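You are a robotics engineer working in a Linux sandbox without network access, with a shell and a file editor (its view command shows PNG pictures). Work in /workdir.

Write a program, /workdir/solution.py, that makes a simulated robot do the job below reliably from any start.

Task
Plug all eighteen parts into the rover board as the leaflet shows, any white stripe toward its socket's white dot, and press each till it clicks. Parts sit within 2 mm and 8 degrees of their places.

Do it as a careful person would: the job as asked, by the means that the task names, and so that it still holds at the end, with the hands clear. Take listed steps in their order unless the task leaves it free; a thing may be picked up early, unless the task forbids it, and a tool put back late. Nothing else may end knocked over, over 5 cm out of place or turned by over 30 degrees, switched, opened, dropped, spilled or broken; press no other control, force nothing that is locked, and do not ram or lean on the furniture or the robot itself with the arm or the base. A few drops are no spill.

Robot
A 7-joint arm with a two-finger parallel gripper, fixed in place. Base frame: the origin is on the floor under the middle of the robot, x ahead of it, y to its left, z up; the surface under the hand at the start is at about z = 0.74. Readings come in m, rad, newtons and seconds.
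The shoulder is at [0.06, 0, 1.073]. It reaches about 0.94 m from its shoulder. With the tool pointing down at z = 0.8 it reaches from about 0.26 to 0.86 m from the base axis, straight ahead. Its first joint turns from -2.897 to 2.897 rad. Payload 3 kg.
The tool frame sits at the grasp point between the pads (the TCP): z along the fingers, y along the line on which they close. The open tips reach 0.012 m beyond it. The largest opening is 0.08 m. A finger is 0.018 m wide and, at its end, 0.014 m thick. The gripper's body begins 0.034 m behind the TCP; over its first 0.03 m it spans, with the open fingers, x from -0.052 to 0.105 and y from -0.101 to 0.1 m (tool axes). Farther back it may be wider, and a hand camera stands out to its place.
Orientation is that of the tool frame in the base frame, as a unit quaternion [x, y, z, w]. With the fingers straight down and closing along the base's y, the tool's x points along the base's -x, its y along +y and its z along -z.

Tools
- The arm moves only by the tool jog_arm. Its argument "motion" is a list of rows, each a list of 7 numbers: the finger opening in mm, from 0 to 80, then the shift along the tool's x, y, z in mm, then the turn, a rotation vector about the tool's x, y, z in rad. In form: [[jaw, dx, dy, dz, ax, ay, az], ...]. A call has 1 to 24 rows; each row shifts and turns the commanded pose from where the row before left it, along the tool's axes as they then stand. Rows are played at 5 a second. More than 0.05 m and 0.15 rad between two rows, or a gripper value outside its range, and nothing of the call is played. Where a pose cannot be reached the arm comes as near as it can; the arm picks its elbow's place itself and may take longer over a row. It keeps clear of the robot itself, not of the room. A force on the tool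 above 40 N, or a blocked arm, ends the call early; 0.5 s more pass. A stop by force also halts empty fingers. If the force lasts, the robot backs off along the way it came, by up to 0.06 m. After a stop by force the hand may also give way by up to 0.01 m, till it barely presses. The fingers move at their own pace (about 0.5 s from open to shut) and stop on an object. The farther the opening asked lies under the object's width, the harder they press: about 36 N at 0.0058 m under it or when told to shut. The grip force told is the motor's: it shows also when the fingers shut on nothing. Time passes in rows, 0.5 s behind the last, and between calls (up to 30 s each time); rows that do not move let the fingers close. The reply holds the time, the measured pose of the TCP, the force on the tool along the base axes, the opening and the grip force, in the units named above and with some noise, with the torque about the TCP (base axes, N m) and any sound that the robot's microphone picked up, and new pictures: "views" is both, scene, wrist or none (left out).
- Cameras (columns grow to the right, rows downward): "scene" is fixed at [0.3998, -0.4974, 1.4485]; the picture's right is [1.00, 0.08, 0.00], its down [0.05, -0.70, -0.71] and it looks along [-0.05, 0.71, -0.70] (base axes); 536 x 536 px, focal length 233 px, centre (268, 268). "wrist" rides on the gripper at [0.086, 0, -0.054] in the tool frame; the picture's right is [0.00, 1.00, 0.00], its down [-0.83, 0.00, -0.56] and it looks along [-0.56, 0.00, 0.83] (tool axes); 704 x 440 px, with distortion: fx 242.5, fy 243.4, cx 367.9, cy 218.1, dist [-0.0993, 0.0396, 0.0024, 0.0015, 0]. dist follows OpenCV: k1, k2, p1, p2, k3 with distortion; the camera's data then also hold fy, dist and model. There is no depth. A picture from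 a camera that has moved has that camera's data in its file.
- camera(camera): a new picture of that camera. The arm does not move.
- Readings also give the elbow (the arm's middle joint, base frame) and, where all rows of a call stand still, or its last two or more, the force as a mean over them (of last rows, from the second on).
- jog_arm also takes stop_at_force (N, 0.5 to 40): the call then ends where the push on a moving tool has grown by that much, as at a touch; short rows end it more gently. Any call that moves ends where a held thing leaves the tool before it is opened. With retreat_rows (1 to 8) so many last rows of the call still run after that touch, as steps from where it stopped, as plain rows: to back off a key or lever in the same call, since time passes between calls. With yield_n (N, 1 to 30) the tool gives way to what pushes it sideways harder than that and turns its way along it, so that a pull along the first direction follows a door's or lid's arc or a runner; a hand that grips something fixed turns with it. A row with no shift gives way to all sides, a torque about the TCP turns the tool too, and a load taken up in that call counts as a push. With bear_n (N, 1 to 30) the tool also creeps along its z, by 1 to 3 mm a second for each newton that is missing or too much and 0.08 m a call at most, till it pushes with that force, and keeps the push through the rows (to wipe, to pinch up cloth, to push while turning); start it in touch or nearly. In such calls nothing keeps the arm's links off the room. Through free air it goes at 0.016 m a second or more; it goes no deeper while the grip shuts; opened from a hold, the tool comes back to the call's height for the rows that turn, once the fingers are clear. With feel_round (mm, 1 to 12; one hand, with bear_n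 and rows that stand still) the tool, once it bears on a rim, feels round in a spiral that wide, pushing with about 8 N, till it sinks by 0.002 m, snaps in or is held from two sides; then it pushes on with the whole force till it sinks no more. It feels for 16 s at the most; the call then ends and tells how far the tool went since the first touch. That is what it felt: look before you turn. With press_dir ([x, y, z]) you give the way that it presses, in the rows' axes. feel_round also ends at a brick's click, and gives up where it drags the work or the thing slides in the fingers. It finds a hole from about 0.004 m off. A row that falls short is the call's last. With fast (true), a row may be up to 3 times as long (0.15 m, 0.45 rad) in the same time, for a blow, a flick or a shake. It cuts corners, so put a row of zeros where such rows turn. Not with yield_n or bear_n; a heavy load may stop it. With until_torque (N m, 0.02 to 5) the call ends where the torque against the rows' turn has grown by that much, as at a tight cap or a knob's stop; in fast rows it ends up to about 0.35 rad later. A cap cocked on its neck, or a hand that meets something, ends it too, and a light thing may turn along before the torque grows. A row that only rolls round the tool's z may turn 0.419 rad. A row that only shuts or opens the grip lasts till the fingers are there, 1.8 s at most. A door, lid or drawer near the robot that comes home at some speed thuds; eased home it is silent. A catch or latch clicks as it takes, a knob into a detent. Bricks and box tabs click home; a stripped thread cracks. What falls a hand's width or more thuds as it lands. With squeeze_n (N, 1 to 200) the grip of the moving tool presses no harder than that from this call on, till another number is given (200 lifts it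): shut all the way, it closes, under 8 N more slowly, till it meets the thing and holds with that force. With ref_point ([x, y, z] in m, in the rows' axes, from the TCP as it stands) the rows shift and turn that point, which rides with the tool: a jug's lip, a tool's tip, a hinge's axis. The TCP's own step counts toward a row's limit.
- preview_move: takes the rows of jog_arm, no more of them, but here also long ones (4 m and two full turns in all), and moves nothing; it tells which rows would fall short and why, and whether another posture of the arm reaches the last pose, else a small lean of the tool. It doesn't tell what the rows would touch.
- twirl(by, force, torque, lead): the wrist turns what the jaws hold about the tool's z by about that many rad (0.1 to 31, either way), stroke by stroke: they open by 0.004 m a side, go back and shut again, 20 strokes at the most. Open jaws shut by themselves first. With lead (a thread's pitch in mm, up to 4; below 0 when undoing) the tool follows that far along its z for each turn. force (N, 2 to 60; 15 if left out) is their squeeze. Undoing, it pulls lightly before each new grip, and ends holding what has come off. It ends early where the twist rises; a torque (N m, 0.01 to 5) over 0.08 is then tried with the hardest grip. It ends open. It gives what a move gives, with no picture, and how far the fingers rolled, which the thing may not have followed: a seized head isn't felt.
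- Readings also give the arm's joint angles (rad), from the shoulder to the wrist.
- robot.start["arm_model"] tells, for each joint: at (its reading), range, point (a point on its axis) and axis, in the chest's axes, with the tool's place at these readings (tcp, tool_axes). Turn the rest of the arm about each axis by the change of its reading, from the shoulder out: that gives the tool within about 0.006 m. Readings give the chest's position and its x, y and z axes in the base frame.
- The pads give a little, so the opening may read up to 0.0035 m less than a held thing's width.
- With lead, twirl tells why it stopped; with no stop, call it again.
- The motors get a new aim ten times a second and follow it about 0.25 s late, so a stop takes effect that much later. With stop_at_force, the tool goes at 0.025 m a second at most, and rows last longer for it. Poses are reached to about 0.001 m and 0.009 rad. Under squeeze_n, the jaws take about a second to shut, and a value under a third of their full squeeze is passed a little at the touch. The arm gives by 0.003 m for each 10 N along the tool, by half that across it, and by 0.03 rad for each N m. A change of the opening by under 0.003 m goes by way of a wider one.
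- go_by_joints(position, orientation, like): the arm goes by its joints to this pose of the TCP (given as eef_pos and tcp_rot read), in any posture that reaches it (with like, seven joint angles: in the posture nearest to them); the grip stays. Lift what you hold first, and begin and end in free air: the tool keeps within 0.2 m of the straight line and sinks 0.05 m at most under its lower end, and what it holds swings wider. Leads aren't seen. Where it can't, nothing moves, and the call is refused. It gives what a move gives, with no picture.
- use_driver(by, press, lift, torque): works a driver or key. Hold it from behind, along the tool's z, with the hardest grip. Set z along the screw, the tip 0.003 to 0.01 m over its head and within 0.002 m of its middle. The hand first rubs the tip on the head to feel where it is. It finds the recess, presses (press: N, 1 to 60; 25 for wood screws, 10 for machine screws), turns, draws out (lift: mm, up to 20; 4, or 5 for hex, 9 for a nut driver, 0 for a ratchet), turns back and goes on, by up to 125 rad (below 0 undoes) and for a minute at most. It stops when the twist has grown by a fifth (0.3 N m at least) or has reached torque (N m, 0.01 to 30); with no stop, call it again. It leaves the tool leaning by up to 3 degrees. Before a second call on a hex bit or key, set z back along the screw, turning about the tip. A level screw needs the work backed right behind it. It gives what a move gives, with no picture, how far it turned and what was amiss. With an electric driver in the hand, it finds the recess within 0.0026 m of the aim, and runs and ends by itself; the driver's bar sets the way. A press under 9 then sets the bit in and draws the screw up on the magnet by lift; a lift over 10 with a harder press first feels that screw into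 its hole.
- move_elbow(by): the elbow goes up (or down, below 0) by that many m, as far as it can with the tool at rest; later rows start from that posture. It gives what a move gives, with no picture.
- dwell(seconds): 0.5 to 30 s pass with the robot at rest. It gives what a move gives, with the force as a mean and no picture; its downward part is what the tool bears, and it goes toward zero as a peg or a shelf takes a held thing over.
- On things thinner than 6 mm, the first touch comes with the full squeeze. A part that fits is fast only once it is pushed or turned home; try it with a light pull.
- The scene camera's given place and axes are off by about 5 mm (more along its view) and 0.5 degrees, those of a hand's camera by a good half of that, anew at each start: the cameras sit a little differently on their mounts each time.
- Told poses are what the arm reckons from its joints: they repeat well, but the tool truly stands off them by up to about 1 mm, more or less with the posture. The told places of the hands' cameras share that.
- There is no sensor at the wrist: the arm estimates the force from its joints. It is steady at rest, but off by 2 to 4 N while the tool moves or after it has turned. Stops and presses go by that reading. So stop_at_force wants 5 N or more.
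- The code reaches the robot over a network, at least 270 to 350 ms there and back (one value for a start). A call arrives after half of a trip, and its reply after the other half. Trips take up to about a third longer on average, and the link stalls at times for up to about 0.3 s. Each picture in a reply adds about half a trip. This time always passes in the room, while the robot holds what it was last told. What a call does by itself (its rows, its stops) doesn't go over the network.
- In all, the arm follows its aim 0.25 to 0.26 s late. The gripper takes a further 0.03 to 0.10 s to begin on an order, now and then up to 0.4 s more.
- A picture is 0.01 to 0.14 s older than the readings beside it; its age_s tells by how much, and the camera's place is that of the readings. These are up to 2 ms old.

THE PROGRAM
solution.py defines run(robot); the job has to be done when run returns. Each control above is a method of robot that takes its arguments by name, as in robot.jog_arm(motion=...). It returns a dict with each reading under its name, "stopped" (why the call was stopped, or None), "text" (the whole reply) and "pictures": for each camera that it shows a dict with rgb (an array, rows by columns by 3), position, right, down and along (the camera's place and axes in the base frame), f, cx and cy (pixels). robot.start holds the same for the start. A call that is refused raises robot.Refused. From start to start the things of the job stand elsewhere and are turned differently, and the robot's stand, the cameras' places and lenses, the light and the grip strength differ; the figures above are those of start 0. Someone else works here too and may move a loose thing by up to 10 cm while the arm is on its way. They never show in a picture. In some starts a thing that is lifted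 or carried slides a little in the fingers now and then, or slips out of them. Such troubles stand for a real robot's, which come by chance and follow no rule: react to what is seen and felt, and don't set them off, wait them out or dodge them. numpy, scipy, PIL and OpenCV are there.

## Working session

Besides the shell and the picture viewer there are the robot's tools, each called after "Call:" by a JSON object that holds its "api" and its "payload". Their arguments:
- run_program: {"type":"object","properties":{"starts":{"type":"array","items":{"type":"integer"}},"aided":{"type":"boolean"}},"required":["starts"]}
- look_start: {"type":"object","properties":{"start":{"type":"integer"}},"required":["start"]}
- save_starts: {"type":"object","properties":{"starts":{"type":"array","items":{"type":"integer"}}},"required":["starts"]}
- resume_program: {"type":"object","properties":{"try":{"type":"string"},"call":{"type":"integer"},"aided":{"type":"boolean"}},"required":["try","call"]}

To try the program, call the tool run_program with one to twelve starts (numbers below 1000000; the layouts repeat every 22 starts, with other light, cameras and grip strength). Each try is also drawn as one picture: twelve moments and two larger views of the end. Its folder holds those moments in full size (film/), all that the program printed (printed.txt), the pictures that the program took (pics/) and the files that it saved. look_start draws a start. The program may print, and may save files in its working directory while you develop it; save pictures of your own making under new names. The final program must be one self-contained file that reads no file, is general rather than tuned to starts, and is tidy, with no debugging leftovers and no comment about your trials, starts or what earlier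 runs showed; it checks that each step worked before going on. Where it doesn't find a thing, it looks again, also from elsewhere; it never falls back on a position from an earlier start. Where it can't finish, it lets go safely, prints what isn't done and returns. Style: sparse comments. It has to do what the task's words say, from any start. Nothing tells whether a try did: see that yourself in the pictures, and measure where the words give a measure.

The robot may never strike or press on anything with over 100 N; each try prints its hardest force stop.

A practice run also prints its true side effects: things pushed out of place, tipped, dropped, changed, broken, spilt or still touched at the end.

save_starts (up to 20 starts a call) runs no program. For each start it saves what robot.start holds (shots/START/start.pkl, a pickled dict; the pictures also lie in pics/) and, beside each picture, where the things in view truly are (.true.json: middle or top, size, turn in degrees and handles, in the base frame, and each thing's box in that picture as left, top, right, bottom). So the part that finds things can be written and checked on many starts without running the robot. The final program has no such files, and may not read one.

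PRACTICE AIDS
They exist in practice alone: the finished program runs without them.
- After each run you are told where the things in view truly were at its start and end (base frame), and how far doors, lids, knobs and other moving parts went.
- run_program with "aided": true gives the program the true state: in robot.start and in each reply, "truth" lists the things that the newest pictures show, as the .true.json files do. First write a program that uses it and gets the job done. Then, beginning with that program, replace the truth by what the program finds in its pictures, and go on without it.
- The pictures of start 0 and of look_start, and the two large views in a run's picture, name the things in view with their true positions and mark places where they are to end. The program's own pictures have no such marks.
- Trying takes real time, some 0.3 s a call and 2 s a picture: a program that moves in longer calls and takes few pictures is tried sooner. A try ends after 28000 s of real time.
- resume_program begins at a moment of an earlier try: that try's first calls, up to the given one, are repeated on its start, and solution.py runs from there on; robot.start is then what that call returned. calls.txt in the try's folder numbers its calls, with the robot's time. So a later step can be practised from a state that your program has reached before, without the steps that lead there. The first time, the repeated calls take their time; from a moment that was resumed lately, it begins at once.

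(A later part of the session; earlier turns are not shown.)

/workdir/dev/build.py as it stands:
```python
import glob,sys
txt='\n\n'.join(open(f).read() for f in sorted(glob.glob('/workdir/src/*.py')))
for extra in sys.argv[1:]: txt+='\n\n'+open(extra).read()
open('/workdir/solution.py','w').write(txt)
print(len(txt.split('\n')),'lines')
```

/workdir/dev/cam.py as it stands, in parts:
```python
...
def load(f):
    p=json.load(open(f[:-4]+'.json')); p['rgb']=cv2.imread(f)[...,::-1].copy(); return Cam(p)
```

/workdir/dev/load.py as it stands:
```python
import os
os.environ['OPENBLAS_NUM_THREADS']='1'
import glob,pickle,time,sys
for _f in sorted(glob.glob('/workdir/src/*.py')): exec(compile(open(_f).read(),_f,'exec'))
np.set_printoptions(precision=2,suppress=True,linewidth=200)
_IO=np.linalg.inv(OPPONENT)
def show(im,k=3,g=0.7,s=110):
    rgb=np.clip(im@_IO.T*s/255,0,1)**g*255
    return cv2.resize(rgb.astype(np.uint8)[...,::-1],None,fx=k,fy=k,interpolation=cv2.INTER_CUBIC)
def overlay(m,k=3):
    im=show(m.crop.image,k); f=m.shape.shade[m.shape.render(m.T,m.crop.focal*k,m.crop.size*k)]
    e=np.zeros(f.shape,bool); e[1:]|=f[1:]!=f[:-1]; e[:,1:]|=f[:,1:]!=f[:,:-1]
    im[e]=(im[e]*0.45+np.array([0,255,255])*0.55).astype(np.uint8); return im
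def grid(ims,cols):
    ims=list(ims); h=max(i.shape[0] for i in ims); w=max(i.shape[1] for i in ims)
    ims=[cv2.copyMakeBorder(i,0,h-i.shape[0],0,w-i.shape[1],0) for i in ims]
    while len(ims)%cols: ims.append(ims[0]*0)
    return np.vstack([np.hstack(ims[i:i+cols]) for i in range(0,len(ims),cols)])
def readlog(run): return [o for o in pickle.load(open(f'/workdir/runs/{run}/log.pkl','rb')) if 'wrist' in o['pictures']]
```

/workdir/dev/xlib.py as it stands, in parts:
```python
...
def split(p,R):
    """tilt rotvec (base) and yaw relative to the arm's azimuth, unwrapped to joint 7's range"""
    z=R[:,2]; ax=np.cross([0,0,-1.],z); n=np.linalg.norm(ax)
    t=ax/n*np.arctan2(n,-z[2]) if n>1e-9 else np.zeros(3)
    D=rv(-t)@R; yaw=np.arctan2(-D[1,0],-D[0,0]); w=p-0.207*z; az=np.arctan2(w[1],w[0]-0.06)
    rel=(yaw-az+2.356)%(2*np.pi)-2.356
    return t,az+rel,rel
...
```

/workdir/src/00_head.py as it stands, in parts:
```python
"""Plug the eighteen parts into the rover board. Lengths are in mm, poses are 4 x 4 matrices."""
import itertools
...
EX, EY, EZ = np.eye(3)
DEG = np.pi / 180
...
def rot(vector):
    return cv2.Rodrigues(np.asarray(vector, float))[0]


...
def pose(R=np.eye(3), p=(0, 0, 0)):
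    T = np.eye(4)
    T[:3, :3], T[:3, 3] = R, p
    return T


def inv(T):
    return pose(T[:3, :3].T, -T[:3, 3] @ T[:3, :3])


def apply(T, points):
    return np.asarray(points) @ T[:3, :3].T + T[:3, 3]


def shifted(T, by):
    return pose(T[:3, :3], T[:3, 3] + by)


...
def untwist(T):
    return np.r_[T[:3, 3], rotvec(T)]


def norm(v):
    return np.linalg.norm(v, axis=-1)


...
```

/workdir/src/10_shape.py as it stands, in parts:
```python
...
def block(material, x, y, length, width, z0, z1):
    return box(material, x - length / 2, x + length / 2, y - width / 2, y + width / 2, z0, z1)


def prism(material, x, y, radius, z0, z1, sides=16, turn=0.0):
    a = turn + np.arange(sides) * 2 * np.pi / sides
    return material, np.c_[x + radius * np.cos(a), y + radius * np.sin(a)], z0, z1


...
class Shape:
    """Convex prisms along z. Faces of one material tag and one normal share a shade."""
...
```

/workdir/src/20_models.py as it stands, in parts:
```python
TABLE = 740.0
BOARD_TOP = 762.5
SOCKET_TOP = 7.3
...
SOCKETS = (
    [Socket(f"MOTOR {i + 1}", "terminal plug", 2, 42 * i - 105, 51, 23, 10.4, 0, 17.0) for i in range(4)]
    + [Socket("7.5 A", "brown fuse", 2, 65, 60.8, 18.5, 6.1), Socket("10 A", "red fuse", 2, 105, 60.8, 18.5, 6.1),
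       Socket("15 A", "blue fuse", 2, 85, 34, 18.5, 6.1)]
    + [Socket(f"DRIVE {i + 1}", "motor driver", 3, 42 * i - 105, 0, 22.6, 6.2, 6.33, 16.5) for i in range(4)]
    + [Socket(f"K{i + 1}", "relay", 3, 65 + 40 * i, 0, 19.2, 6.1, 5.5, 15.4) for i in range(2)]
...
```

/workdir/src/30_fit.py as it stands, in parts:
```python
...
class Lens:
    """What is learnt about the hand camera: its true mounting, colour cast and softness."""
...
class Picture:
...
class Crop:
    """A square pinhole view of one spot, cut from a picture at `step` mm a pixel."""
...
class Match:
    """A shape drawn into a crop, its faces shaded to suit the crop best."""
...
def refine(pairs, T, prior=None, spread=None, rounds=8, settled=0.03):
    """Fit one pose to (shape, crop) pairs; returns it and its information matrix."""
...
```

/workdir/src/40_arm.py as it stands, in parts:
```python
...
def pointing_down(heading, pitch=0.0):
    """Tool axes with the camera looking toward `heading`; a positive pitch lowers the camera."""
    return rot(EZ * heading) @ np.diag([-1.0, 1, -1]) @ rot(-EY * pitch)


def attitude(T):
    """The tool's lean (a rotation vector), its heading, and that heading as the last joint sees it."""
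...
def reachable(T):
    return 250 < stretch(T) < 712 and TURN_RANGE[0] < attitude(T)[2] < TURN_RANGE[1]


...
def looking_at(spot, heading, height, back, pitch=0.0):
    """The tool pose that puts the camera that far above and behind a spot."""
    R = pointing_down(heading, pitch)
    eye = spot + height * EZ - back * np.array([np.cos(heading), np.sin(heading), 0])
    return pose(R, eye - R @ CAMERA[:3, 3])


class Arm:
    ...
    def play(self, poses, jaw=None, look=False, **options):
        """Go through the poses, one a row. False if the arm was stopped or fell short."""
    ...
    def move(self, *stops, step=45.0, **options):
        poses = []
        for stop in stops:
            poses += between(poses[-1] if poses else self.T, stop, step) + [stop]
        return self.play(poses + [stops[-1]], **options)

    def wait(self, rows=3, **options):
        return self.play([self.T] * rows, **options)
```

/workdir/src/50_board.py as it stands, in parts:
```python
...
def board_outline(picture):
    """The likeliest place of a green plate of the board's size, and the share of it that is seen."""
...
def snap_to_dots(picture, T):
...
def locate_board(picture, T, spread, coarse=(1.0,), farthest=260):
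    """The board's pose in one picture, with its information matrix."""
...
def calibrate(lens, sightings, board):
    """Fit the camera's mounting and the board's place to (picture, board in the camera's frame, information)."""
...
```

```bash
cd /workdir; cat dev/fitparts.py dev/t_view.py dev/t_cal.py
```

```text
from t_view import *
def pins(n,row,z,w=0.7): return [block('gold',(i-(n-1)/2)*2.54,y,w,w,0,z) for y in sorted({-row,row}) for i in range(n)]
def module(p,n,row,mat='key'):
    z=p['z2']
    return (pins(n,row,p['z0'])+[block('black',0,y,p['hl'],p['hw'],p['z0'],p['z1']) for y in (-row,row)]+[block(mat,0,0,p['L'],p['W'],p['z1'],z)]
      +[block('metal',(i-(n-1)/2)*2.54,y,1.3,1.3,z,z+.2) for y in (-row,row) for i in range(n)]+[block('white',p['sx'],0,p['sl'],p['sw'],z,z+.1)])
base=dict(z0=6.5,z1=12.5,z2=14.1,hl=18,hw=2.8,sl=3,sw=9)
P={'motor driver':dict(base,L=21,W=16,sx=-8.5,x=4,l=9,w=9,t=1.1,H=23),
 'gyro':dict(base,L=21,W=17,sx=-8.5,cx=-1,c=4,x=6,l=4,w=6,H=17),
 'radio':dict(base,L=30,W=17,sx=-12.5,cx=-3,cl=11,cw=9,ch=16.3,x=10,r=3.4,H=25),
 'regulator':dict(base,L=23,W=18,sx=-9.5,cx=-2,cl=8,cw=8,ch=18,x=7,r=3.2,H=22),
 'controller':dict(base,L=46,W=19,hl=38,sx=-20.5,sw=10,cx=1,c=5,bx=-10,bl=4,bw=6,bh=16,x=19,l=8,w=7.5,H=18),
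 'relay':dict(z0=6.5,L=20,W=16,H=22,sx=-7.5,sl=3,sw=13),
 'terminal plug':dict(z0=6.5,L=23,W=13,H=20,fl=19,fw=6.5,sx=-9,sl=3,sw=11,x=-4.7,d=4.5,ys=2.9,yb=-2.9,r=1.7,b=3),
 'fuse':dict(z0=6.5,L=19,W=5.6,H=19.5,x=4.7,l=5.3),
 'buzzer':dict(z0=6.5,z1=9,L=16,W=16,r=7.2,H=18,hr=1.4)}
def solids(k,p):
    z=p.get('z2'); H=p['H']
    if k=='motor driver': return module(p,7,6.35)+[block('metal1',p['x'],y*(p['w']-p['t'])/6,p['l'],p['t'],z,H) for y in (-3,-1,1,3)]
    if k=='gyro': return module(p,7,6.35)+[block('black1',p['cx'],0,p['c'],p['c'],z,z+1),block('gold1',p['x'],0,p['l'],p['w'],z,H)]
    if k=='radio': return module(p,7,6.35,'black1')+[block('metal1',p['cx'],0,p['cl'],p['cw'],z,p['ch']),prism('gold1',p['x'],0,p['r'],z,H,6)]
    if k=='regulator': return module(p,7,6.35)+[block('metal1',p['cx'],0,p['cl'],p['cw'],z,p['ch']),prism('metal2',p['x'],0,p['r'],z,H,12)]
    if k=='controller': return module(p,15,7.62)+[prism('black1',p['cx'],0,p['c'],z,z+1,4),block('metal1',p['bx'],0,p['bl'],p['bw'],z,p['bh']),block('metal2',p['x'],0,p['l'],p['w'],z,H)]
    if k=='relay': return pins(5,5.5,p['z0'])+[block('key',0,0,p['L'],p['W'],p['z0'],H),block('white',p['sx'],0,p['sl'],p['sw'],H,H+.1)]
    if k=='terminal plug': return [block('key1',0,0,p['fl'],p['fw'],0,p['z0']),block('key',0,0,p['L'],p['W'],p['z0'],H),block('white',p['sx'],0,p['sl'],p['sw'],H,H+.1)]+[s for i in range(4) for s in (prism('metal',p['x']+i*p['d'],p['ys'],p['r'],H,H+.1,10),block('black',p['x']+i*p['d'],p['yb'],p['b'],p['b'],H,H+.1))]
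    if k=='fuse': return [block('metal',x,0,p['l'],0.7,0,p['z0']) for x in (-p['x'],p['x'])]+[block('key',0,0,p['L'],p['W'],p['z0'],H)]
    if k=='buzzer': return pins(3,0,p['z0'])+[block('key',0,0,p['L'],p['W'],p['z0'],p['z1']),prism('key1',0,0,p['r'],p['z1'],H),prism('black',0,0,p['hr'],H,H+.1,10)]
def kind(n): return 'fuse' if 'fuse' in n else n.replace(' module','')
def cost(sh,T,cs): return sum(np.log1p(Match(sh,T,c).misfit)[c.valid].sum() for c in cs)
if __name__=='__main__':
  ks=sys.argv[1].split(',')
  inst=[]
  for run in ['004_start0','006_start16','006_start13','006_start5','006_start3']:
    for t,pics in parts(run)[0]:
        for p in pics: p.lens.softness=0.85
        if len(pics)>=5: inst.append((run,t,pics[::max(1,len(pics)//5)][:6]))
  for k in ks:
    k=k.replace('_',' '); p=dict(P[k]); O=(0,0,p['H']/2); sh=Shape(solids(k,p),O); use=[]
    mine=[x for x in inst if kind(x[1]['name'])==k]; mine=[x for x in mine if x[1]['tilt']==0][:3]+[x for x in mine if x[1]['tilt']>0][:3]
    for run,t,pics in mine:
        X=np.array(t['centre'])*1000; best=[]
        co=[Crop(q,X,sh.radius+6,0.8) for q in pics]; fi=[Crop(q,X,sh.radius+4,0.38) for q in pics]
        tl=t['tilt']*DEG
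        for f in (0,np.pi):
            for ax in (np.arange(0,360,45)*DEG if tl else [0]):
                R=rot(np.array([np.cos(ax),np.sin(ax),0])*tl); y=np.arctan2(R[1,0],R[0,0]) if abs(R[2,0])<0.9 else np.arctan2(R[1,1],R[0,1])-np.pi/2
                T=pose(rot(EZ*(t['yaw']*DEG+f-y))@R,X); T,_=refine([(sh,c) for c in co],T,rounds=6); best.append((cost(sh,T,co),f,T))
        _,f,T=min(best,key=lambda b:b[0]); T,_=refine([(sh,c) for c in fi],T,rounds=10)
        use.append([T,fi,t,f])
    keys=list(p)
    for it in range(4):
        def res(p):
            s=Shape(solids(k,p),O); return np.concatenate([(Match(s,T,c).error/(0.04+0.06*c.image[...,:1])).ravel() for T,fi,_,_ in use for c in fi])
        r=res(p); J=np.array([(res({**p,q:p[q]+.2})-res({**p,q:p[q]-.2}))/.4 for q in keys],np.float32).T
        w=1/(1+r*r/4); d=np.clip(1.4*np.linalg.solve(J.T@(J*w[:,None])+np.eye(len(keys))*20,J.T@(r*w)),-.6,.6)
        for q,e in zip(keys,d): p[q]-=e
        sh=Shape(solids(k,p),O)
        for u in use: u[0],_=refine([(sh,c) for c in u[1]],u[0],rounds=4)
    print(k,{q:round(float(v),2) for q,v in p.items()})
    for T,fi,t,f in use: print('   ',t['tilt'],round(np.degrees(angle(T[:3,2],EZ)),1),'dpos',T[:3,3]-np.array(t['centre'])*1000,'dyaw',round((np.degrees(np.arctan2(T[1,0],T[0,0]))-t['yaw']+90)%360-90,1))
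    ims=[]
    for T,fi,t,f in (use[0],use[-1]):
        for c in fi[1:3]: m=Match(sh,T,c); ims+=[overlay(m,3),show(m.model,3)]
    cv2.imwrite(f'/tmp/f_{k[:5]}.png',np.hstack([cv2.resize(i,(240,240),interpolation=cv2.INTER_AREA) for i in ims]))
from load import *
C=pickle.load(open('cal.pkl','rb'))
def parts(run):
    L=readlog(run); lens=Lens(); lens.mount,lens.softness,B,tab=C[run]; by={}
    for o in L:
        if o['tag'] and isinstance(o['tag'][0],int): by.setdefault(o['tag'][0],[]).append(o)
    out=[]
    for i,os_ in by.items():
        _,name,X=os_[0]['tag']
        ts=[t for o in os_ for t in o['truth'] if t['name']==name]+[t for t in L[0].get('all',[]) if t['name']==name]
        t=min(ts,key=lambda t:norm(np.subtract(t['centre'],X)))
        out.append((t,[Picture(o,lens) for o in os_]))
    return out,B
if __name__=='__main__':
    ims=[]
    for run in C:
        for t,pics in parts(run)[0]:
            if (t['name'][:4] in('gyro','buzz') and run!='004_start0') or (t['name'][:3] in('red',) and run[-2:] in('16','t5')) or (t['name'][:5] in('relay','termi') and t['tilt']==90 and run[-2:] in ('t3','t5')):
                print(run,t['name'],t['tilt'],len(pics))
                for p in pics[1:4]:
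                    c=Crop(p,np.array(t['centre'])*1000,18,0.3); ims.append(show(c.image,2))
    cv2.imwrite('/tmp/a.png',grid(ims,6))
from load import *
import load
def cal(run,verbose=True):
    L=readlog(run); lens=Lens()
    pics=[Picture(o,lens) for o in L if o['tag']==('board',)]
    B=L[0].get('board')
    if B is None: B,_=board_outline(pics[1]); B,_=snap_to_dots(pics[1],B)
    t=time.time(); S=[]
    for p in pics:
        T,c=snap_to_dots(p,B) if len(S)<3 else (B,0)
        T,H=locate_board(p,T,[3,3,3,.01,.01,.01],(2.5,1.0))
        S.append((p,inv(p.T)@T,H)); B,res=calibrate(lens,S,B)
        if len(S)==1: lens.softness=estimate_softness(p,p.T@S[0][1])
    S=[]
    for p in pics:
        T,H=locate_board(p,B,[1,1,1,.004,.004,.004]); S.append((p,inv(p.T)@T,H))
    B,res=calibrate(lens,S,B)
    so=[estimate_softness(p,p.T@s) for p,s,_ in S[:4]]; lens.softness=float(np.mean(so))
    tab=[]
    for p in pics:
        rgb,v,_=plan_view(p,shifted(B,-22*EZ),(160,-100),(260,40),4); tab.append(rgb[v])
    tab=np.median(np.concatenate(tab),0)
    print(run,len(pics),'mount(tool)',CAMERA[:3,:3]@lens.mount[:3,3],rotvec(lens.mount)*1e3,'board',B[:3,3],'soft',so,'table',tab,'res',np.sqrt((res**2).mean(0)),round(time.time()-t,1))
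    return lens.mount,lens.softness,B,tab
if __name__=='__main__':
    C={r:cal(r) for r in ['004_start0']+[f'006_start{s}' for s in (16,17,14,3,5,13)]}
    pickle.dump(C,open('cal.pkl','wb'))
```

View /workdir/start0/pics/000_wrist.png

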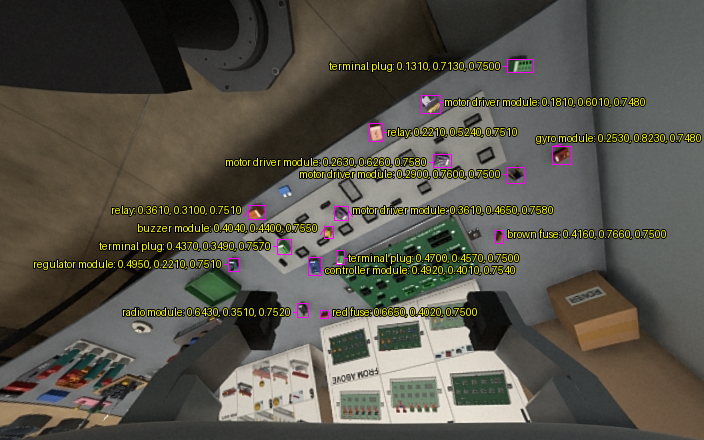

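```bash
cd /workdir/dev; python3 -c "
from load import *
for run in ['006_start16','006_start17','006_start14','006_start3','006_start5','006_start13']:
    L=pickle.load(open(f'/workdir/runs/{run}/log.pkl','rb')); B=L[0]['board']
    print(run)
    for t in L[0]['all']:
        if t['name'].endswith(('module','relay','plug','fuse','driver')) and t['tilt']>3: print('  ',t['name'],apply(inv(B),np.array(t['centre'])*1000).round(),t['tilt'],t['yaw'],t.get('size'))
print(L[0]['all'][0]); print(L[3]['text']); print([k for k in L[3]])
"
```

```text
006_start16
   controller module [-179. -209.   -6.] 9 127.0 [0.046, 0.019, 0.018]
   motor driver module [ -20. -101.   -6.] 17 33.0 [0.021, 0.016, 0.023]
   terminal plug [  47. -103.  -10.] 24 156.0 [0.023, 0.013, 0.02]
   red fuse [ 143. -197.   -6.] 7 -80.0 [0.019, 0.006, 0.02]
006_start17
   buzzer module [ -61. -111.  -14.] 180 78.0 [0.016, 0.016, 0.018]
   motor driver module [-114. -277.  -14.] 90 -63.0 [0.021, 0.016, 0.023]
   terminal plug [ -7. -98. -12.] 90 18.0 [0.023, 0.013, 0.02]
   terminal plug [-147. -286.  -16.] 90 115.0 [0.023, 0.013, 0.02]
006_start14
   controller module [ 235. -243.   -8.] 18 80.0 [0.046, 0.019, 0.018]
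006_start3
   gyro module [154. -82. -16.] 169 152.0 [0.021, 0.017, 0.017]
   motor driver module [-215.  -79.  -14.] 90 -52.0 [0.021, 0.016, 0.023]
   motor driver module [  70. -100.  -14.] 90 -66.0 [0.021, 0.016, 0.023]
   relay [ -68. -251.  -14.] 90 -92.0 [0.02, 0.016, 0.022]
   terminal plug [ -53. -101.  -10.] 51 73.0 [0.023, 0.013, 0.02]
   brown fuse [ 224. -276.  -20.] 90 -7.0 [0.019, 0.006, 0.02]
   relay [-206. -257.  -14.] 90 -53.0 [0.02, 0.016, 0.022]
006_start5
   controller module [ -46. -247.   -8.] 19 39.0 [0.046, 0.019, 0.018]
   radio module [-148.  -99.  -10.] 63 30.0 [0.03, 0.017, 0.025]
   motor driver module [  45. -107.  -12.] 83 40.0 [0.021, 0.016, 0.023]
   terminal plug [-260. -223.  -14.] 101 -119.0 [0.023, 0.013, 0.02]
   terminal plug [-172.  -66.  -16.] 90 -141.0 [0.023, 0.013, 0.02]
006_start13
   regulator module [155. -94. -14.] 126 -90.0 [0.023, 0.018, 0.022]
   motor driver module [ -38. -100.  -14.] 90 58.0 [0.021, 0.016, 0.023]
   motor driver module [   3. -100.  -14.] 90 -81.0 [0.021, 0.016, 0.023]
   brown fuse [-142. -100.  -20.] 90 114.0 [0.019, 0.006, 0.02]
{'name': 'gyro module', 'centre': [0.652, 0.224, 0.748], 'size': [0.021, 0.017, 0.017], 'yaw': -19.0, 'tilt': 0, 'foot_top_z': [0.74, 0.757]}
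time: 15.9
eef_pos: [0.6765, -0.0147, 0.8823]
tcp_rot: [0.441, 0.881, 0.076, -0.154]
ft_force: [-0.8, 0.9, -0.5]
mean force: [-0.76, 1.05, -0.56]
moment: [-0.09, 0.31, -0.12]
width: 0.08
grasp_force: 0.0
joint angles: [-0.04, 0.562, -0.058, 1.742, 0.319, 1.098, 0.651]
elbow: [0.2982, -0.014, 1.296]
joints allow a turn about the tool's z of: [1.571, -5.061]
chest position: [-0.0, -0.0, 1.073]
chest axes: [[1.0, 0.0, 0.0], [0.0, 1.0, 0.0], [0.0, 0.0, 1.0]]
['stopped', 'text', 'time', 'eef_pos', 'tcp_rot', 'ft_force', 'mean force', 'moment', 'width', 'grasp_force', 'joint angles', 'elbow', "joints allow a turn about the tool's z of", 'chest position', 'chest axes', 'truth', 'pictures', 'tag']
```

```bash
cd /workdir; cat >> src/20_models.py <<'EOF'


class Kind:
    """A type of part: pins toward -z, white stripe toward -x, origin at half its height."""

    def __init__(self, solids, colour, symmetric=False):
        self.height = max(s[3] for s in solids)
        self.shape, self.colour, self.symmetric = Shape(solids, (0, 0, self.height / 2)), np.array(colour, float), symmetric
        self.size = self.shape.hi.max(0) - self.shape.lo.min(0)


def pins(count, row, height):
    return [block("gold", (i - (count - 1) / 2) * 2.54, y, 0.7, 0.7, 0, height) for y in sorted({-row, row}) for i in range(count)]


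def module(length, width, stripe, *on_top, count=7, row=6.35, plate="key"):
    pads = [block("metal", (i - (count - 1) / 2) * 2.54, y, 1.3, 1.3, 14.2, 14.4) for y in (-row, row) for i in range(count)]
    headers = [block("black", 0, y, count * 2.54 + 0.9, 3.2, 6.05, 12.3) for y in (-row, row)]
    return (pins(count, row, 6.05) + headers + [block(plate, 0, 0, length, width, 12.3, 14.2)] + pads
            + [block("white", stripe, 0, 3.2, 9.2, 14.2, 14.3), *on_top])


def fuse(colour):
    return Kind([block("metal", x, 0, 5.3, 0.7, 0, 6.8) for x in (-4.6, 4.6)] + [block("key", 0, 0, 18.4, 5.0, 6.8, 19.1)], colour, True)


KINDS = {
    "motor driver": Kind(module(20.6, 15.4, -8.5, *[block("metal1", 4, y * 1.32, 9.1, 1.0, 14.2, 23.2) for y in (-3, -1, 1, 3)]), (0, 0, 0)),
    "gyro": Kind(module(20.5, 16.6, -8.5, block("black1", -1, 0, 4.8, 4.8, 14.2, 15.2), block("gold1", 6.85, 0, 3.9, 6.7, 14.2, 16.6)), (0, 0, 0)),
    "radio": Kind(module(29, 16.3, -13, block("metal1", -2.35, 0, 11.2, 8.9, 14.2, 16.2), prism("gold1", 10.6, 0, 3.05, 14.2, 24.2, 6),
                         plate="black1"), (0, 0, 0)),
    "regulator": Kind(module(22.5, 17.4, -9.6, block("metal1", -2.06, 0, 7.7, 7.7, 14.2, 18.6), prism("metal2", 7, 0, 3.1, 14.2, 21.4, 12)), (0, 0, 0)),
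    "controller": Kind(module(44.6, 18.6, -20.5, prism("black1", 1.7, 0, 5.6, 14.2, 15.2, 4), block("metal1", -10.8, 0, 3.8, 5.65, 14.2, 15.7),
                              block("metal2", 18.8, 0, 8.2, 7.5, 14.2, 17.7), count=15, row=7.62), (0, 0, 0)),
    "relay": Kind(pins(5, 5.5, 6.3) + [block("key", 0, 0, 19.4, 15.5, 6.3, 22), block("white", -7.45, 0, 3.1, 13.3, 22, 22.1)], (0, 0, 0)),
    "terminal plug": Kind([block("key1", 0, 0, 18.8, 5.7, 0, 6.4), block("key", 0, 0, 22.5, 12.5, 6.4, 20.1), block("white", -9.1, 0, 3.1, 11.1, 20.1, 20.2)]
                          + [s for x in -4.43 + 4.39 * np.arange(4) for s in (prism("metal", x, -3, 1.8, 20.1, 20.2, 10),
                                                                             block("black", x, 3, 3, 3, 20.1, 20.2))], (0, 0, 0)),
    "brown fuse": fuse((0, 0, 0)), "red fuse": fuse((0, 0, 0)), "blue fuse": fuse((0, 0, 0)),
    "buzzer": Kind(pins(3, 0, 6.4) + [block("key", 0, 0, 15.5, 15.5, 6.4, 9.2), prism("key1", 0, 0, 7.3, 9.2, 18), prism("black", 0, 0, 1.6, 18, 18.1, 10)],
                   (0, 0, 0), True)}
EOF
sed -i 's/^BOARD_TOP = 762.5/BOARD_TOP = 761.5/' src/20_models.py
cat > dev/x_insert.py <<'EOF'
import pickle,time
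np.set_printoptions(precision=2,suppress=True,linewidth=200)
def cost(sh,T,cs): return sum(np.log1p(Match(sh,T,c).misfit)[c.valid].sum() for c in cs)
def run(robot):
    a=Arm(robot); a.lens.softness=0.9; log=[dict(robot.start,tag=('start',))]; TT={}
    def note(tag):
        log.append(dict(a.reading,tag=tag))
        for t in a.reading.get('truth',[]): TT[(t['name'],tuple(t['centre']))]=t
    def say(w):
        r=a.reading; extra=[l for l in r['text'].split('\n') if not l.startswith(('time','eef','tcp','ft_','mean f','moment','width','grasp_f','joint','elbow','chest'))]
        print('   ',w,apply(inv(B),a.T[:3,3]),'F',a.force,'w',round(a.opening,1),r['grasp_force'],r['stopped'],extra)
    note(0)
    B,_=board_outline(a.picture); Y=np.arctan2(B[1,1],B[0,1])
    a.move(looking_at(apply(B,[0,-20,0]),Y,260,110),look=True); note(('first',))
    B,_=board_outline(a.picture); B,c=snap_to_dots(a.picture,B); Y=np.arctan2(B[1,1],B[0,1]); S=[]
    for y,h,b,pt in ((-1.4,150,60,0),(-0.7,200,20,-0.35),(0,150,70,0),(0,130,140,0.35),(0.9,200,80,0),(1.6,150,60,0)):
        T=looking_at(apply(B,[0,-20,0]),Y+y,h,b,pt)
        if not reachable(T): continue
        a.move(T,look=True); note(('board',)); p=a.picture
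        T,c=snap_to_dots(p,B) if len(S)<3 else (B,0)
        T,H=locate_board(p,T,[3,3,3,.01,.01,.01],(2.5,1.0)); S.append((p,inv(p.T)@T,H)); B,res=calibrate(a.lens,S,B)
    print('board',B[:3,3],untwist(a.lens.mount)); log[0]['board']=B; log[0]['mount']=a.lens.mount
    # touch the bare board with shut fingers
    T=pose(pointing_down(Y),apply(B,[-21,-25,16])); 
    T=pose(pointing_down(Y),apply(B,[45,28,16])); a.move(shifted(T,30*EZ),T,jaw=0); say('over board')
    a.play([shifted(T,-k*EZ) for k in np.arange(.5,8,.5)],stop_at_force=5); say('touch'); a.wait(); say('rest')
    a.move(shifted(T,60*EZ),jaw=40)
    parts=[t for t in TT.values() if t['name'].endswith(('module','relay','plug','fuse')) and t['tilt']==0]
    offs={'DRIVE 2':(0,.7),'DRIVE 3':(0,1.3),'DRIVE 4':(0,2.0),'K2':(1.5,0),'MOTOR 3':(0,1.2),'MOTOR 4':(2,0)}
    for s in SOCKETS[1:]:
        c=[t for t in parts if t['name'].replace(' module','')==s.kind]
        if not c: continue
        t=min(c,key=lambda t:np.hypot(*t['centre'][:2])); parts.remove(t); K=KINDS[s.kind]; X=np.array(t['centre'])*1000
        P=pose(rot(EZ*t['yaw']*DEG),X); goal=B@pose(p=s.at+(SOCKET_TOP-6.2+K.height/2)*EZ)
        gz=20.0-K.height/2
        opts=[pose(pointing_down(h),gz*EZ) for h in (0,np.pi)]
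        opts=[G for G in opts if reachable(shifted(P@G,40*EZ)) and reachable(P@G) and reachable(goal@G)]
        print(s.label,s.kind,X,len(opts),offs.get(s.label))
        if not opts: continue
        G=min(opts,key=lambda G:abs(attitude(P@G)[2]-.8)+abs(attitude(goal@G)[2]-.8))
        pics=[]; h=attitude(P@G)[1]; a.move(shifted(a.T,10*EZ),shifted(P@G,80*EZ),jaw=60)
        for d in (0.9 if attitude(P@G)[2]<.8 else -.9,0):
            a.move(shifted(pose(pointing_down(h+d),(P@G)[:3,3]),32*EZ),look=True); pics.append(a.picture); note((s.label,'see'))
        for st in (.8,.38): P,H=refine([(K.shape,Crop(q,X,K.shape.radius+5,st)) for q in pics],P,P,[5,5,5,.003,.003,.3])
        print('    fit',P[:3,3]-X,round(np.degrees(np.arctan2(P[1,0],P[0,0]))-t['yaw'],1))
        P[2,3]=X[2]; P[:3,:3]=rot(EZ*np.arctan2(P[1,0],P[0,0]))
        a.move(shifted(P@G,20*EZ),jaw=K.size[1]+12); a.move(P@G,step=10,look=True); note((s.label,'open')); say('down')
        a.wait(1,jaw=0); a.wait(2,look=True); say('shut'); note((s.label,'shut')); Hd=inv(a.T)@P
        up=a.T.copy(); up[2,3]=B[2,3]+65; a.move(up,look=True); note((s.label,'held')); q=a.picture
        Q=a.T@Hd; Q,H=refine([(K.shape,Crop(q,Q[:3,3],K.shape.radius+5,.38))],Q,Q,[.7,.7,.5,.03,.05,.03]); print('    inhand',untwist(inv(a.T@Hd)@Q)*[1,1,1,57,57,57],'sd',np.sqrt(np.diag(np.linalg.inv(H)))*[1,1,1,57,57,57])
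        Hd=inv(a.T)@Q; o=np.r_[offs.get(s.label,(0,0)),0]
        tg=goal@pose(p=o)@inv(Hd); a.move(shifted(tg,45*EZ),shifted(tg,12*EZ),look=True); note((s.label,'over')); say('over'); q=a.picture
        B2,H=locate_board(q,B,[1,1,.3,.002,.002,.004],farthest=150); print('    board',untwist(inv(B)@B2)*[1,1,1,57,57,57],'goal z',round(tg[2,3]-B[2,3],2))
        tg=B2@inv(B)@tg
        a.play([shifted(tg,k*EZ) for k in np.arange(9,-6,-1.)],stop_at_force=8); say('touch'); a.wait(); say('rest')
        a.play([shifted(a.T,-k*EZ) for k in np.arange(1,16,1.)],stop_at_force=28); say('push'); a.wait(look=True); say('rest'); note((s.label,'in'))
        a.wait(2,jaw=K.size[1]+10); a.move(shifted(a.T,50*EZ),look=True); note((s.label,'out')); say('out')
        n=[t for t in a.reading['truth'] if t['name'].replace(' module','')==s.kind]; n=min(n,key=lambda t:norm(np.array(t['centre'])*1000-goal[:3,3]))
        print('    truth',np.array(n['centre'])*1000-goal[:3,3],n['tilt'],n['foot_top_z'])
    pickle.dump(log,open('log.pkl','wb'))
EOF
python3 dev/build.py dev/x_insert.py
```

```text
654 lines
```

Call:
{"api": "run_program", "payload": {"starts": [0], "aided": true}}

```text
start 0: the program ran to its end; ended at 317 s after 131 calls; force stops 3, the hardest at 40 N; side effects: none; picture: runs/007_start0/film.png
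truly, at the start (base frame, m): controller module middle [0.492, 0.401, 0.754], turned 1.0 degrees; gyro module middle [0.253, 0.823, 0.748], turned 128.0 degrees; radio module middle [0.643, 0.351, 0.752], turned 15.0 degrees; regulator module middle [0.495, 0.221, 0.751], turned -6.0 degrees; buzzer module middle [0.404, 0.44, 0.755], turned 5.0 degrees; motor driver module middle [0.181, 0.601, 0.748], turned -50.0 degrees; motor driver module middle [0.29, 0.76, 0.75], turned 41.0 degrees; motor driver module middle [0.263, 0.626, 0.758], turned -99.0 degrees; motor driver module middle [0.361, 0.465, 0.758], turned -134.0 degrees; relay middle [0.221, 0.524, 0.751], turned 13.0 degrees; relay middle [0.361, 0.31, 0.751], turned -67.0 degrees; terminal plug middle [0.47, 0.457, 0.75], turned 167.0 degrees; terminal plug middle [0.131, 0.713, 0.75], turned 96.0 degrees; terminal plug middle [0.437, 0.349, 0.757], turned 24.0 degrees; brown fuse middle [0.416, 0.766, 0.75], turned -4.0 degrees; red fuse middle [0.665, 0.402, 0.75], turned -66.0 degrees
truly, at the end (base frame, m): controller module middle [0.492, 0.401, 0.754], turned 1.0 degrees; gyro module middle [0.253, 0.823, 0.748], turned 128.0 degrees; radio module middle [0.47, 0.555, 0.776], turned -59.0 degrees; regulator module middle [0.497, 0.512, 0.778], turned -59.0 degrees; buzzer module middle [0.404, 0.44, 0.755], turned 5.0 degrees; motor driver module middle [0.181, 0.601, 0.748], turned -50.0 degrees; motor driver module middle [0.29, 0.76, 0.75], turned 41.0 degrees; motor driver module middle [0.449, 0.685, 0.776], turned -58.0 degrees; relay middle [0.559, 0.507, 0.775], turned -58.0 degrees; relay middle [0.539, 0.54, 0.778], turned -58.0 degrees; terminal plug middle [0.47, 0.455,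 0.75], turned 167.0 degrees; terminal plug middle [0.437, 0.349, 0.757], turned 24.0 degrees; brown fuse middle [0.416, 0.766, 0.75], turned -4.0 degrees; red fuse middle [0.602, 0.482, 0.75], turned 149.0 degrees; blue fuse middle [0.325, 0.368, 0.743], turned -71.0 degrees; module holder middle [0.345, 0.5, 0.747], turned -58.0 degrees
es on the row's line, as far along as the tool got ['stops so far: 3, the hardest at 40 N', "stopped in row 4: the force on the tool changed by as much as was asked; the commanded pose now lies on the row's line, as far along as the tool got"]
    rest [ 15.64 -50.58  29.35] F [-3.44  0.23  0.82] w 16.0 36.3 None ['stops so far: 3, the hardest at 40 N']
    push [ 16.39 -50.34  22.25] F [-4.9 -4.7 14.4] w 16.0 35.9 None ['heard: snap', 'stops so far: 3, the hardest at 40 N']
    rest [ 16.39 -50.34  22.15] F [-5.01 -4.53 14.33] w 16.0 35.6 None ['stops so far: 3, the hardest at 40 N']
    out [ 15.78 -49.61  64.95] F [-0.29 -0.1  -1.1 ] w 26.0 0.0 None ['stops so far: 3, the hardest at 40 N']
    truth [-0.52  0.94  2.55] 1 [0.763, 0.789]
5 V regulator [495. 221. 751.] 2 None
    fit [ 0.66 -0.7  -1.49] 0.0
    down [ 312.75 -206.52    0.45] F [-0.35 -0.26 -0.99] w 29.1 0.0 None ['stops so far: 3, the hardest at 40 N']
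    shut [ 312.83 -206.57    0.45] F [-0.57 -0.68 -0.55] w 16.8 35.9 None ['stops so far: 3, the hardest at 40 N']
    inhand [ 0.63 -0.34 -0.61 -0.64 -0.74  0.94] sd [0.42 0.07 0.28 0.27 0.37 0.44]
    over [ 65.13 -49.14  35.15] F [-0.17 -0.05 -0.93] w 16.8 36.1 None ['stops so far: 3, the hardest at 40 N']
    board [-0.56  1.08 -0.13  0.11 -0.02 -0.45] goal z 22.12
    touch [ 62.31 -48.54  31.15] F [ 0.  -0.4  1.1] w 16.8 36.4 stopped in row 7: the force on the tool changed by as much as was asked; the commanded pose now lies on the row's line, as far along as the tool got ['stops so far: 3, the hardest at 40 N', "stopped in row 7: the force on the tool changed by as much as was asked; the commanded pose now lies on the row's line, as far along as the tool got"]
    rest [ 62.23 -48.49  31.15] F [ 0.26 -0.15  0.93] w 16.8 35.9 None ['stops so far: 3, the hardest at 40 N']
    push [ 63.2  -48.63  29.65] F [-1.3 -1.6  2.9] w 16.8 35.9 stopped in row 15: the force on the tool changed by as much as was asked; the commanded pose now lies on the row's line, as far along as the tool got ['stops so far: 3, the hardest at 40 N', "stopped in row 15: the force on the tool changed by as much as was asked; the commanded pose now lies on the row's line, as far along as the tool got"]
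    rest [ 63.15 -48.72  29.65] F [-0.22 -0.26  2.52] w 16.8 36.0 None ['stops so far: 3, the hardest at 40 N']
    out [ 62.73 -48.81  78.65] F [-0.88  0.33 -0.54] w 27.7 0.1 None ['stops so far: 3, the hardest at 40 N']
    truth [ 0.9  -1.45  5.95] 24 [0.763, 0.793]
```

```bash
cd /workdir; sed -e "s/stopped in row \([0-9]*\): the force on the tool changed by as much as was asked; the commanded pose now lies on the row's line, as far along as the tool got/STOP\1/g" -e "s/'stops so far[^']*',\? *//" runs/007_start0/printed.txt | cut -c1-220
```

```text
board [503.77 595.1  760.25] [-1.24 -0.53  0.93  0.01 -0.    0.  ]
    over board [44.9  28.13 15.45] F [-0.81 -0.1   1.02] w 0.0 27.6 None []
    touch [45.29 28.01 13.55] F [-0.6 -1.3  1.4] w 0.0 27.7 STOP10 ["STOP10"]
    rest [45.12 28.11 13.55] F [-0.28 -0.83  0.84] w 0.0 28.3 None []
MOTOR 2 terminal plug [437. 349. 757.] 0 None
MOTOR 3 terminal plug [598. 250. 750.] 0 (0, 1.2)
MOTOR 4 terminal plug [470. 457. 750.] 2 (2, 0)
    fit [ 0.38 -1.25 -0.65] -0.6
    down [  99.67 -101.62   12.65] F [-6.7  -8.28 26.84] w 22.7 0.0 None []
    shut [ 94.95 -98.41  12.55] F [ 1.16  0.4  -0.02] w 0.0 0.1 None []
    inhand [-0.49  0.36  0.02 -1.06 -2.29  1.67] sd [1.73 0.48 1.79 0.82 3.15 2.34]
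    over [24.73 43.2  45.45] F [-0.93 -1.91  1.24] w 0.0 0.0 None []
    board [-0.04  0.39  0.75 -0.13 -0.04  0.06] goal z 33.78
    touch [24.31 44.41 28.95] F [-1.9 -0.8 -0.6] w 0.0 0.1 None []
    rest [24.36 44.5  29.25] F [-1.43 -1.   -1.03] w 0.0 0.0 None []
    push [23.66 44.7  21.95] F [-5.5 -4.9 12.4] w 0.0 0.2 None []
    rest [23.66 44.7  21.95] F [-5.28 -4.82 12.43] w 0.0 0.1 None []
    out [24.36 44.5  64.35] F [0.25 1.22 0.45] w 22.1 0.1 None []
    truth [ -88.11 -149.51  -21.45] 0 [0.74, 0.761]
7.5 A brown fuse [416. 766. 750.] 0 None
10 A red fuse [665. 402. 750.] 2 None
    fit [ 0.93 -0.37 -1.91] -0.6
    down [250.58  34.96   8.35] F [0.  1.3 0. ] w 17.1 0.0 stopped in row 4: the force on the tool passed its limit at 40 N (the readings are from after the stop); the commanded pose is now the measured one ['stopped in 
    shut [250.33  35.12   9.45] F [-0.35  1.65  1.62] w 4.2 35.8 None []
    inhand [ 0.55  1.26 -0.4   1.67  1.88  0.74] sd [ 2.43  0.94  2.69  1.88 10.08  5.51]
    over [103.76  60.79  73.95] F [ 1.  -0.1 -1.5] w 0.0 27.9 stopped in row 7: the held thing left the tool; the commanded pose is now the measured one ['stopped in row 7: the held thing left the tool; the commanded pos
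    board [0. 0. 0. 0. 0. 0.] goal z 30.72
    touch [103.12  62.02  38.85] F [-0.3 -0.3 -0.9] w 0.0 28.0 STOP7 ["STOP7"]
    rest [103.88  61.54  39.05] F [-0.44 -0.82 -0.38] w 0.0 28.1 None []
    push [103.71  61.65  24.85] F [-2.7 -0.5  3.6] w 0.0 27.9 None []
    rest [103.85  61.68  24.75] F [-2.66 -0.69  3.48] w 0.0 28.1 None []
    out [104.14  61.96  74.25] F [-0.52 -0.18 -0.67] w 15.1 0.0 None []
    truth [ -9.17 -56.65 -20.9 ] 180 [0.74, 0.759]
DRIVE 1 motor driver [361. 465. 758.] 1 None
    fit [ 0.82 -0.72 -0.75] 0.0
    down [  35.35 -190.04    6.55] F [ 1.18  0.4  -1.9 ] w 27.7 0.1 None []
    shut [  35.35 -190.04    6.65] F [ 1.07  0.21 -1.93] w 15.1 36.2 None []
    inhand [-0.07  0.46 -0.01  3.32 -3.18  0.12] sd [0.51 0.09 0.34 0.26 0.55 0.65]
    over [-103.96    0.64   33.75] F [-0.55  0.4  -0.41] w 15.1 36.1 None []
    board [-0.11  0.25  0.67 -0.07  0.1  -0.06] goal z 21.58
    touch [-104.6     0.93   24.85] F [ 0.3  1.  -0.3] w 15.1 35.7 STOP14 ["STOP14"]
    rest [-104.52    0.87   24.85] F [ 0.24  2.64 -1.02] w 15.1 35.8 None []
    push [-104.83    0.95   22.35] F [-0.8 -2.   3.6] w 15.1 35.5 STOP15 ['heard: snap', "STOP15"]
    rest [-104.83    0.95   22.45] F [0.27 1.19 3.08] w 15.1 36.2 None []
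    out [-104.87   -0.44   72.75] F [ 0.23 -0.41  0.72] w 25.5 0.1 None []
    truth [1.2  1.06 3.05] 9 [0.763, 0.789]
DRIVE 2 motor driver [263. 626. 758.] 1 (0, 0.7)
    fit [ 0.61  0.02 -0.62] -0.8
    down [-154.53 -186.03    5.95] F [ 1.07 -0.09  0.44] w 27.4 0.2 None []
    shut [-154.44 -186.08    5.95] F [ 1.27  0.16 -0.35] w 15.4 35.7 None []
    inhand [-0.31  0.7   0.34  1.53  1.9  -1.37] sd [0.55 0.1  0.44 0.29 0.73 0.61]
    over [-62.86   0.4   32.25] F [ 0.38 -0.08 -0.63] w 15.4 35.2 None []
    board [-0.16  0.41  0.81 -0.14  0.09 -0.03] goal z 20.55
    touch [-63.99   0.87  25.65] F [ 0.6 -0.1  0.2] w 15.4 36.6 STOP11 ["STOP11"]
    rest [-64.07   0.92  25.65] F [ 0.75 -0.32 -0.26] w 15.4 35.6 None []
    push [-64.61   0.44  21.85] F [-6.  -7.2 19.9] w 15.4 36.4 None ['heard: snap', ]
    rest [-64.61   0.44  21.85] F [-5.99 -7.1  19.85] w 15.4 36.5 None []
    out [-63.49   0.91  60.35] F [-0.58  0.44  0.07] w 26.3 0.0 None []
    truth [0.81 1.6  3.05] 8 [0.763, 0.789]
K1 relay [361. 310. 751.] 1 None
    fit [ 0.06 -0.76 -1.31] -0.9
    down [ 166.12 -272.88   -0.45] F [-0.22  1.46  0.16] w 27.4 0.0 None []
    shut [ 166.12 -272.88   -0.25] F [0.14 1.22 0.85] w 15.4 36.1 None []
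    inhand [ 2.22  1.45  0.55 -0.7  -4.48 -1.08] sd [0.38 0.15 0.22 1.66 0.37 2.68]
    over [63.25 -1.27 33.35] F [ 0.07  0.96 -0.27] w 15.4 36.1 None []
    board [ 0.22  0.62  0.62 -0.19 -0.24  0.06] goal z 20.71
    touch [63.84 -0.34 28.45] F [ 1.  -2.2  2.1] w 15.4 36.4 STOP9 ["STOP9"]
    rest [63.52 -0.85 28.35] F [ 0.93 -1.36  1.42] w 15.4 35.7 None []
    push [63.38  0.07 28.35] F [-1.4 -1.3  4. ] w 15.4 36.4 STOP15 ["STOP15"]
    rest [63.69 -0.95 28.25] F [0.62 1.29 2.58] w 15.4 35.9 None []
    out [63.58 -0.18 77.15] F [0.12 0.65 0.2 ] w 25.2 0.0 None []
    truth [ 0.59 -0.1   5.6 ] 19 [0.764, 0.792]
K2 relay [221. 524. 751.] 2 (1.5, 0)
    fit [ 0.74  0.05 -1.1 ] -0.0
    down [ -89.94 -276.94   -0.05] F [ 0.63  1.04 -0.47] w 27.4 0.0 None []
    shut [ -89.94 -276.94   -0.05] F [ 0.66  0.96 -0.49] w 15.4 36.0 None []
    inhand [ 0.98 -0.86  0.44 -0.69 -0.92 -0.61] sd [0.35 0.2  0.23 1.64 0.32 2.17]
    over [105.1    0.26  32.35] F [-2.56 -1.18 -0.3 ] w 15.1 36.6 None []
    board [ 0.07  0.79  0.6   0.04 -0.09 -0.2 ] goal z 20.93
    touch [104.55   0.13  30.65] F [-2.3 -0.9  3.3] w 15.1 35.8 STOP5 ["STOP5"]
    rest [104.47   0.19  30.65] F [-4.96 -3.24  3.84] w 15.1 35.7 None []
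    push [104.11   0.18  25.75] F [-14.  -12.5  19.6] w 15.1 36.0 None ['heard: snap', ]
    rest [104.11   0.18  25.75] F [-14.   -12.54  19.54] w 15.1 35.8 None []
    out [104.83   2.08  65.65] F [-0.8 -0.6 -0.7] w 25.2 0.0 None []
    truth [-0.73  0.75  2.6 ] 0 [0.764, 0.786]
GYRO gyro [253. 823. 748.] 0 None
RADIO radio [643. 351. 752.] 2 None
    fit [ 0.87 -0.67 -1.08] 0.5
    down [281.87 -11.81  -0.75] F [-0.23 -0.41 -0.27] w 28.0 0.1 None []
    shut [281.92 -11.72  -0.75] F [-0.16 -0.08 -0.45] w 16.0 35.7 None []
    inhand [ 0.39 -0.7  -0.1  -3.02  0.13  1.26] sd [0.42 0.07 0.28 0.26 0.25 0.3 ]
    over [ 17.5  -48.57  31.55] F [-0.5  -0.76 -1.75] w 16.0 36.0 None []
    board [-0.28  0.51  0.64  0.09  0.21 -0.08] goal z 20.82
    touch [ 15.64 -50.58  29.35] F [-3.4  0.2  0.9] w 16.0 36.1 STOP4 ["STOP4"]
    rest [ 15.64 -50.58  29.35] F [-3.44  0.23  0.82] w 16.0 36.3 None []
    push [ 16.39 -50.34  22.25] F [-4.9 -4.7 14.4] w 16.0 35.9 None ['heard: snap', ]
    rest [ 16.39 -50.34  22.15] F [-5.01 -4.53 14.33] w 16.0 35.6 None []
    out [ 15.78 -49.61  64.95] F [-0.29 -0.1  -1.1 ] w 26.0 0.0 None []
    truth [-0.52  0.94  2.55] 1 [0.763, 0.789]
5 V regulator [495. 221. 751.] 2 None
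    fit [ 0.66 -0.7  -1.49] 0.0
    down [ 312.75 -206.52    0.45] F [-0.35 -0.26 -0.99] w 29.1 0.0 None []
    shut [ 312.83 -206.57    0.45] F [-0.57 -0.68 -0.55] w 16.8 35.9 None []
    inhand [ 0.63 -0.34 -0.61 -0.64 -0.74  0.94] sd [0.42 0.07 0.28 0.27 0.37 0.44]
    over [ 65.13 -49.14  35.15] F [-0.17 -0.05 -0.93] w 16.8 36.1 None []
    board [-0.56  1.08 -0.13  0.11 -0.02 -0.45] goal z 22.12
    touch [ 62.31 -48.54  31.15] F [ 0.  -0.4  1.1] w 16.8 36.4 STOP7 ["STOP7"]
    rest [ 62.23 -48.49  31.15] F [ 0.26 -0.15  0.93] w 16.8 35.9 None []
    push [ 63.2  -48.63  29.65] F [-1.3 -1.6  2.9] w 16.8 35.9 STOP15 ["STOP15"]
    rest [ 63.15 -48.72  29.65] F [-0.22 -0.26  2.52] w 16.8 36.0 None []
    out [ 62.73 -48.81  78.65] F [-0.88  0.33 -0.54] w 27.7 0.1 None []
    truth [ 0.9  -1.45  5.95] 24 [0.763, 0.793]
```

View /workdir/runs/007_start0/film.png

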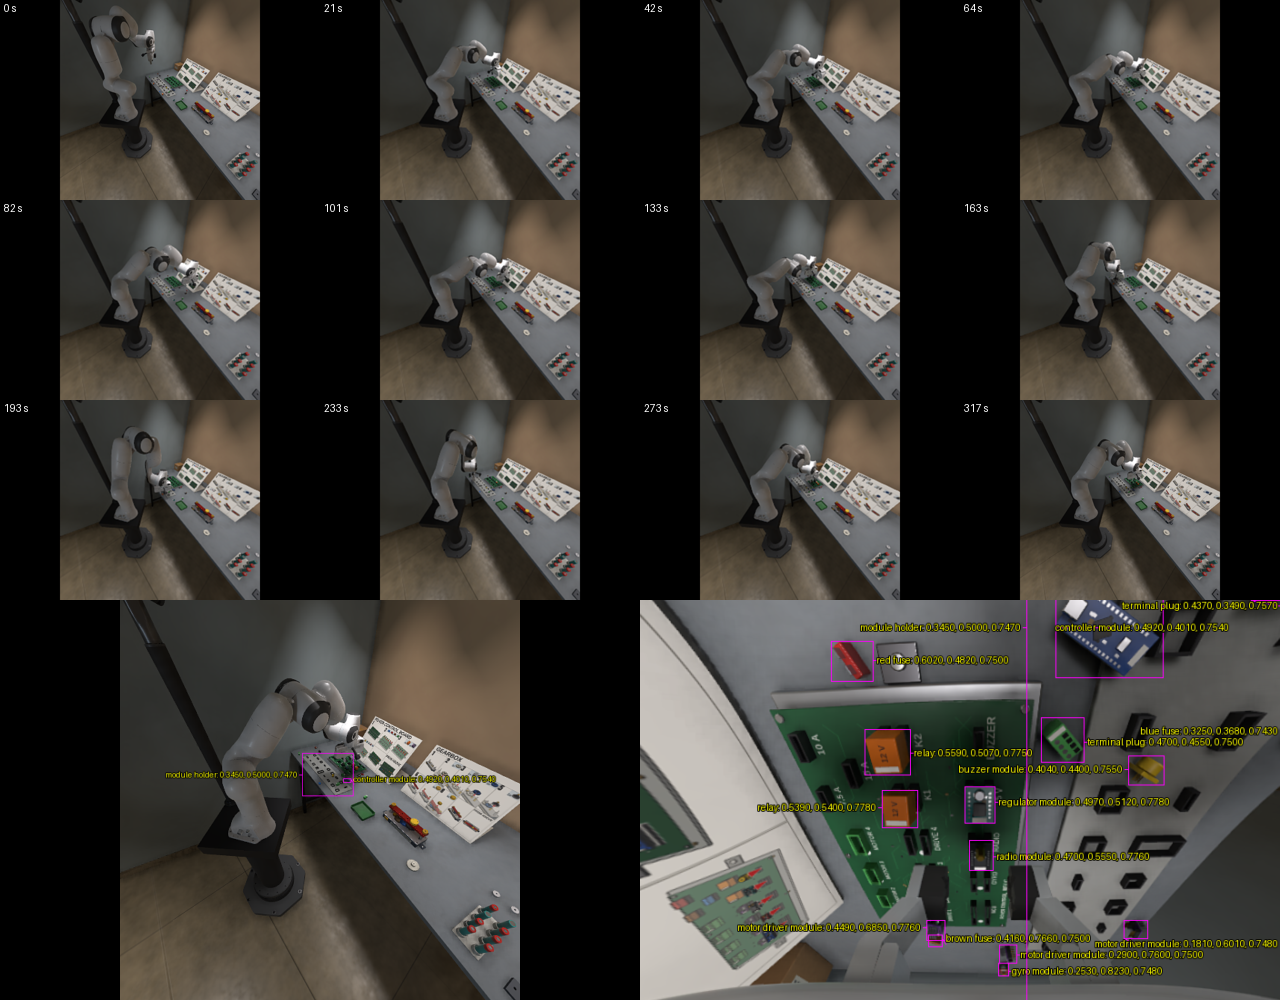

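```bash
cd /workdir/dev; cat > t_ins.py <<'EOF'
from load import *
run=sys.argv[1]; labels=sys.argv[2].split(',')
L=readlog(run); lens=Lens(); lens.mount=L[0]['mount']; lens.softness=.7; B=L[0]['board']; ims=[]
for lab in labels:
    s=[s for s in SOCKETS if s.label==lab][0]
    for o in L:
        if o['tag'] and o['tag'][0]==lab and o['tag'][1] in ('open','shut','over','in','out'):
            p=Picture(o,lens); X=apply(p.tool,[0,0,10]) if o['tag'][1]!='out' else apply(B,s.at+12*EZ)
            ims.append(show(Crop(p,X,27,0.2).image,1))
cv2.imwrite('/tmp/a.png',grid(ims,5))
EOF
python3 t_ins.py 007_start0 "DRIVE 1,DRIVE 2,K1,K2,5 V"
```

```text
(no output)
```

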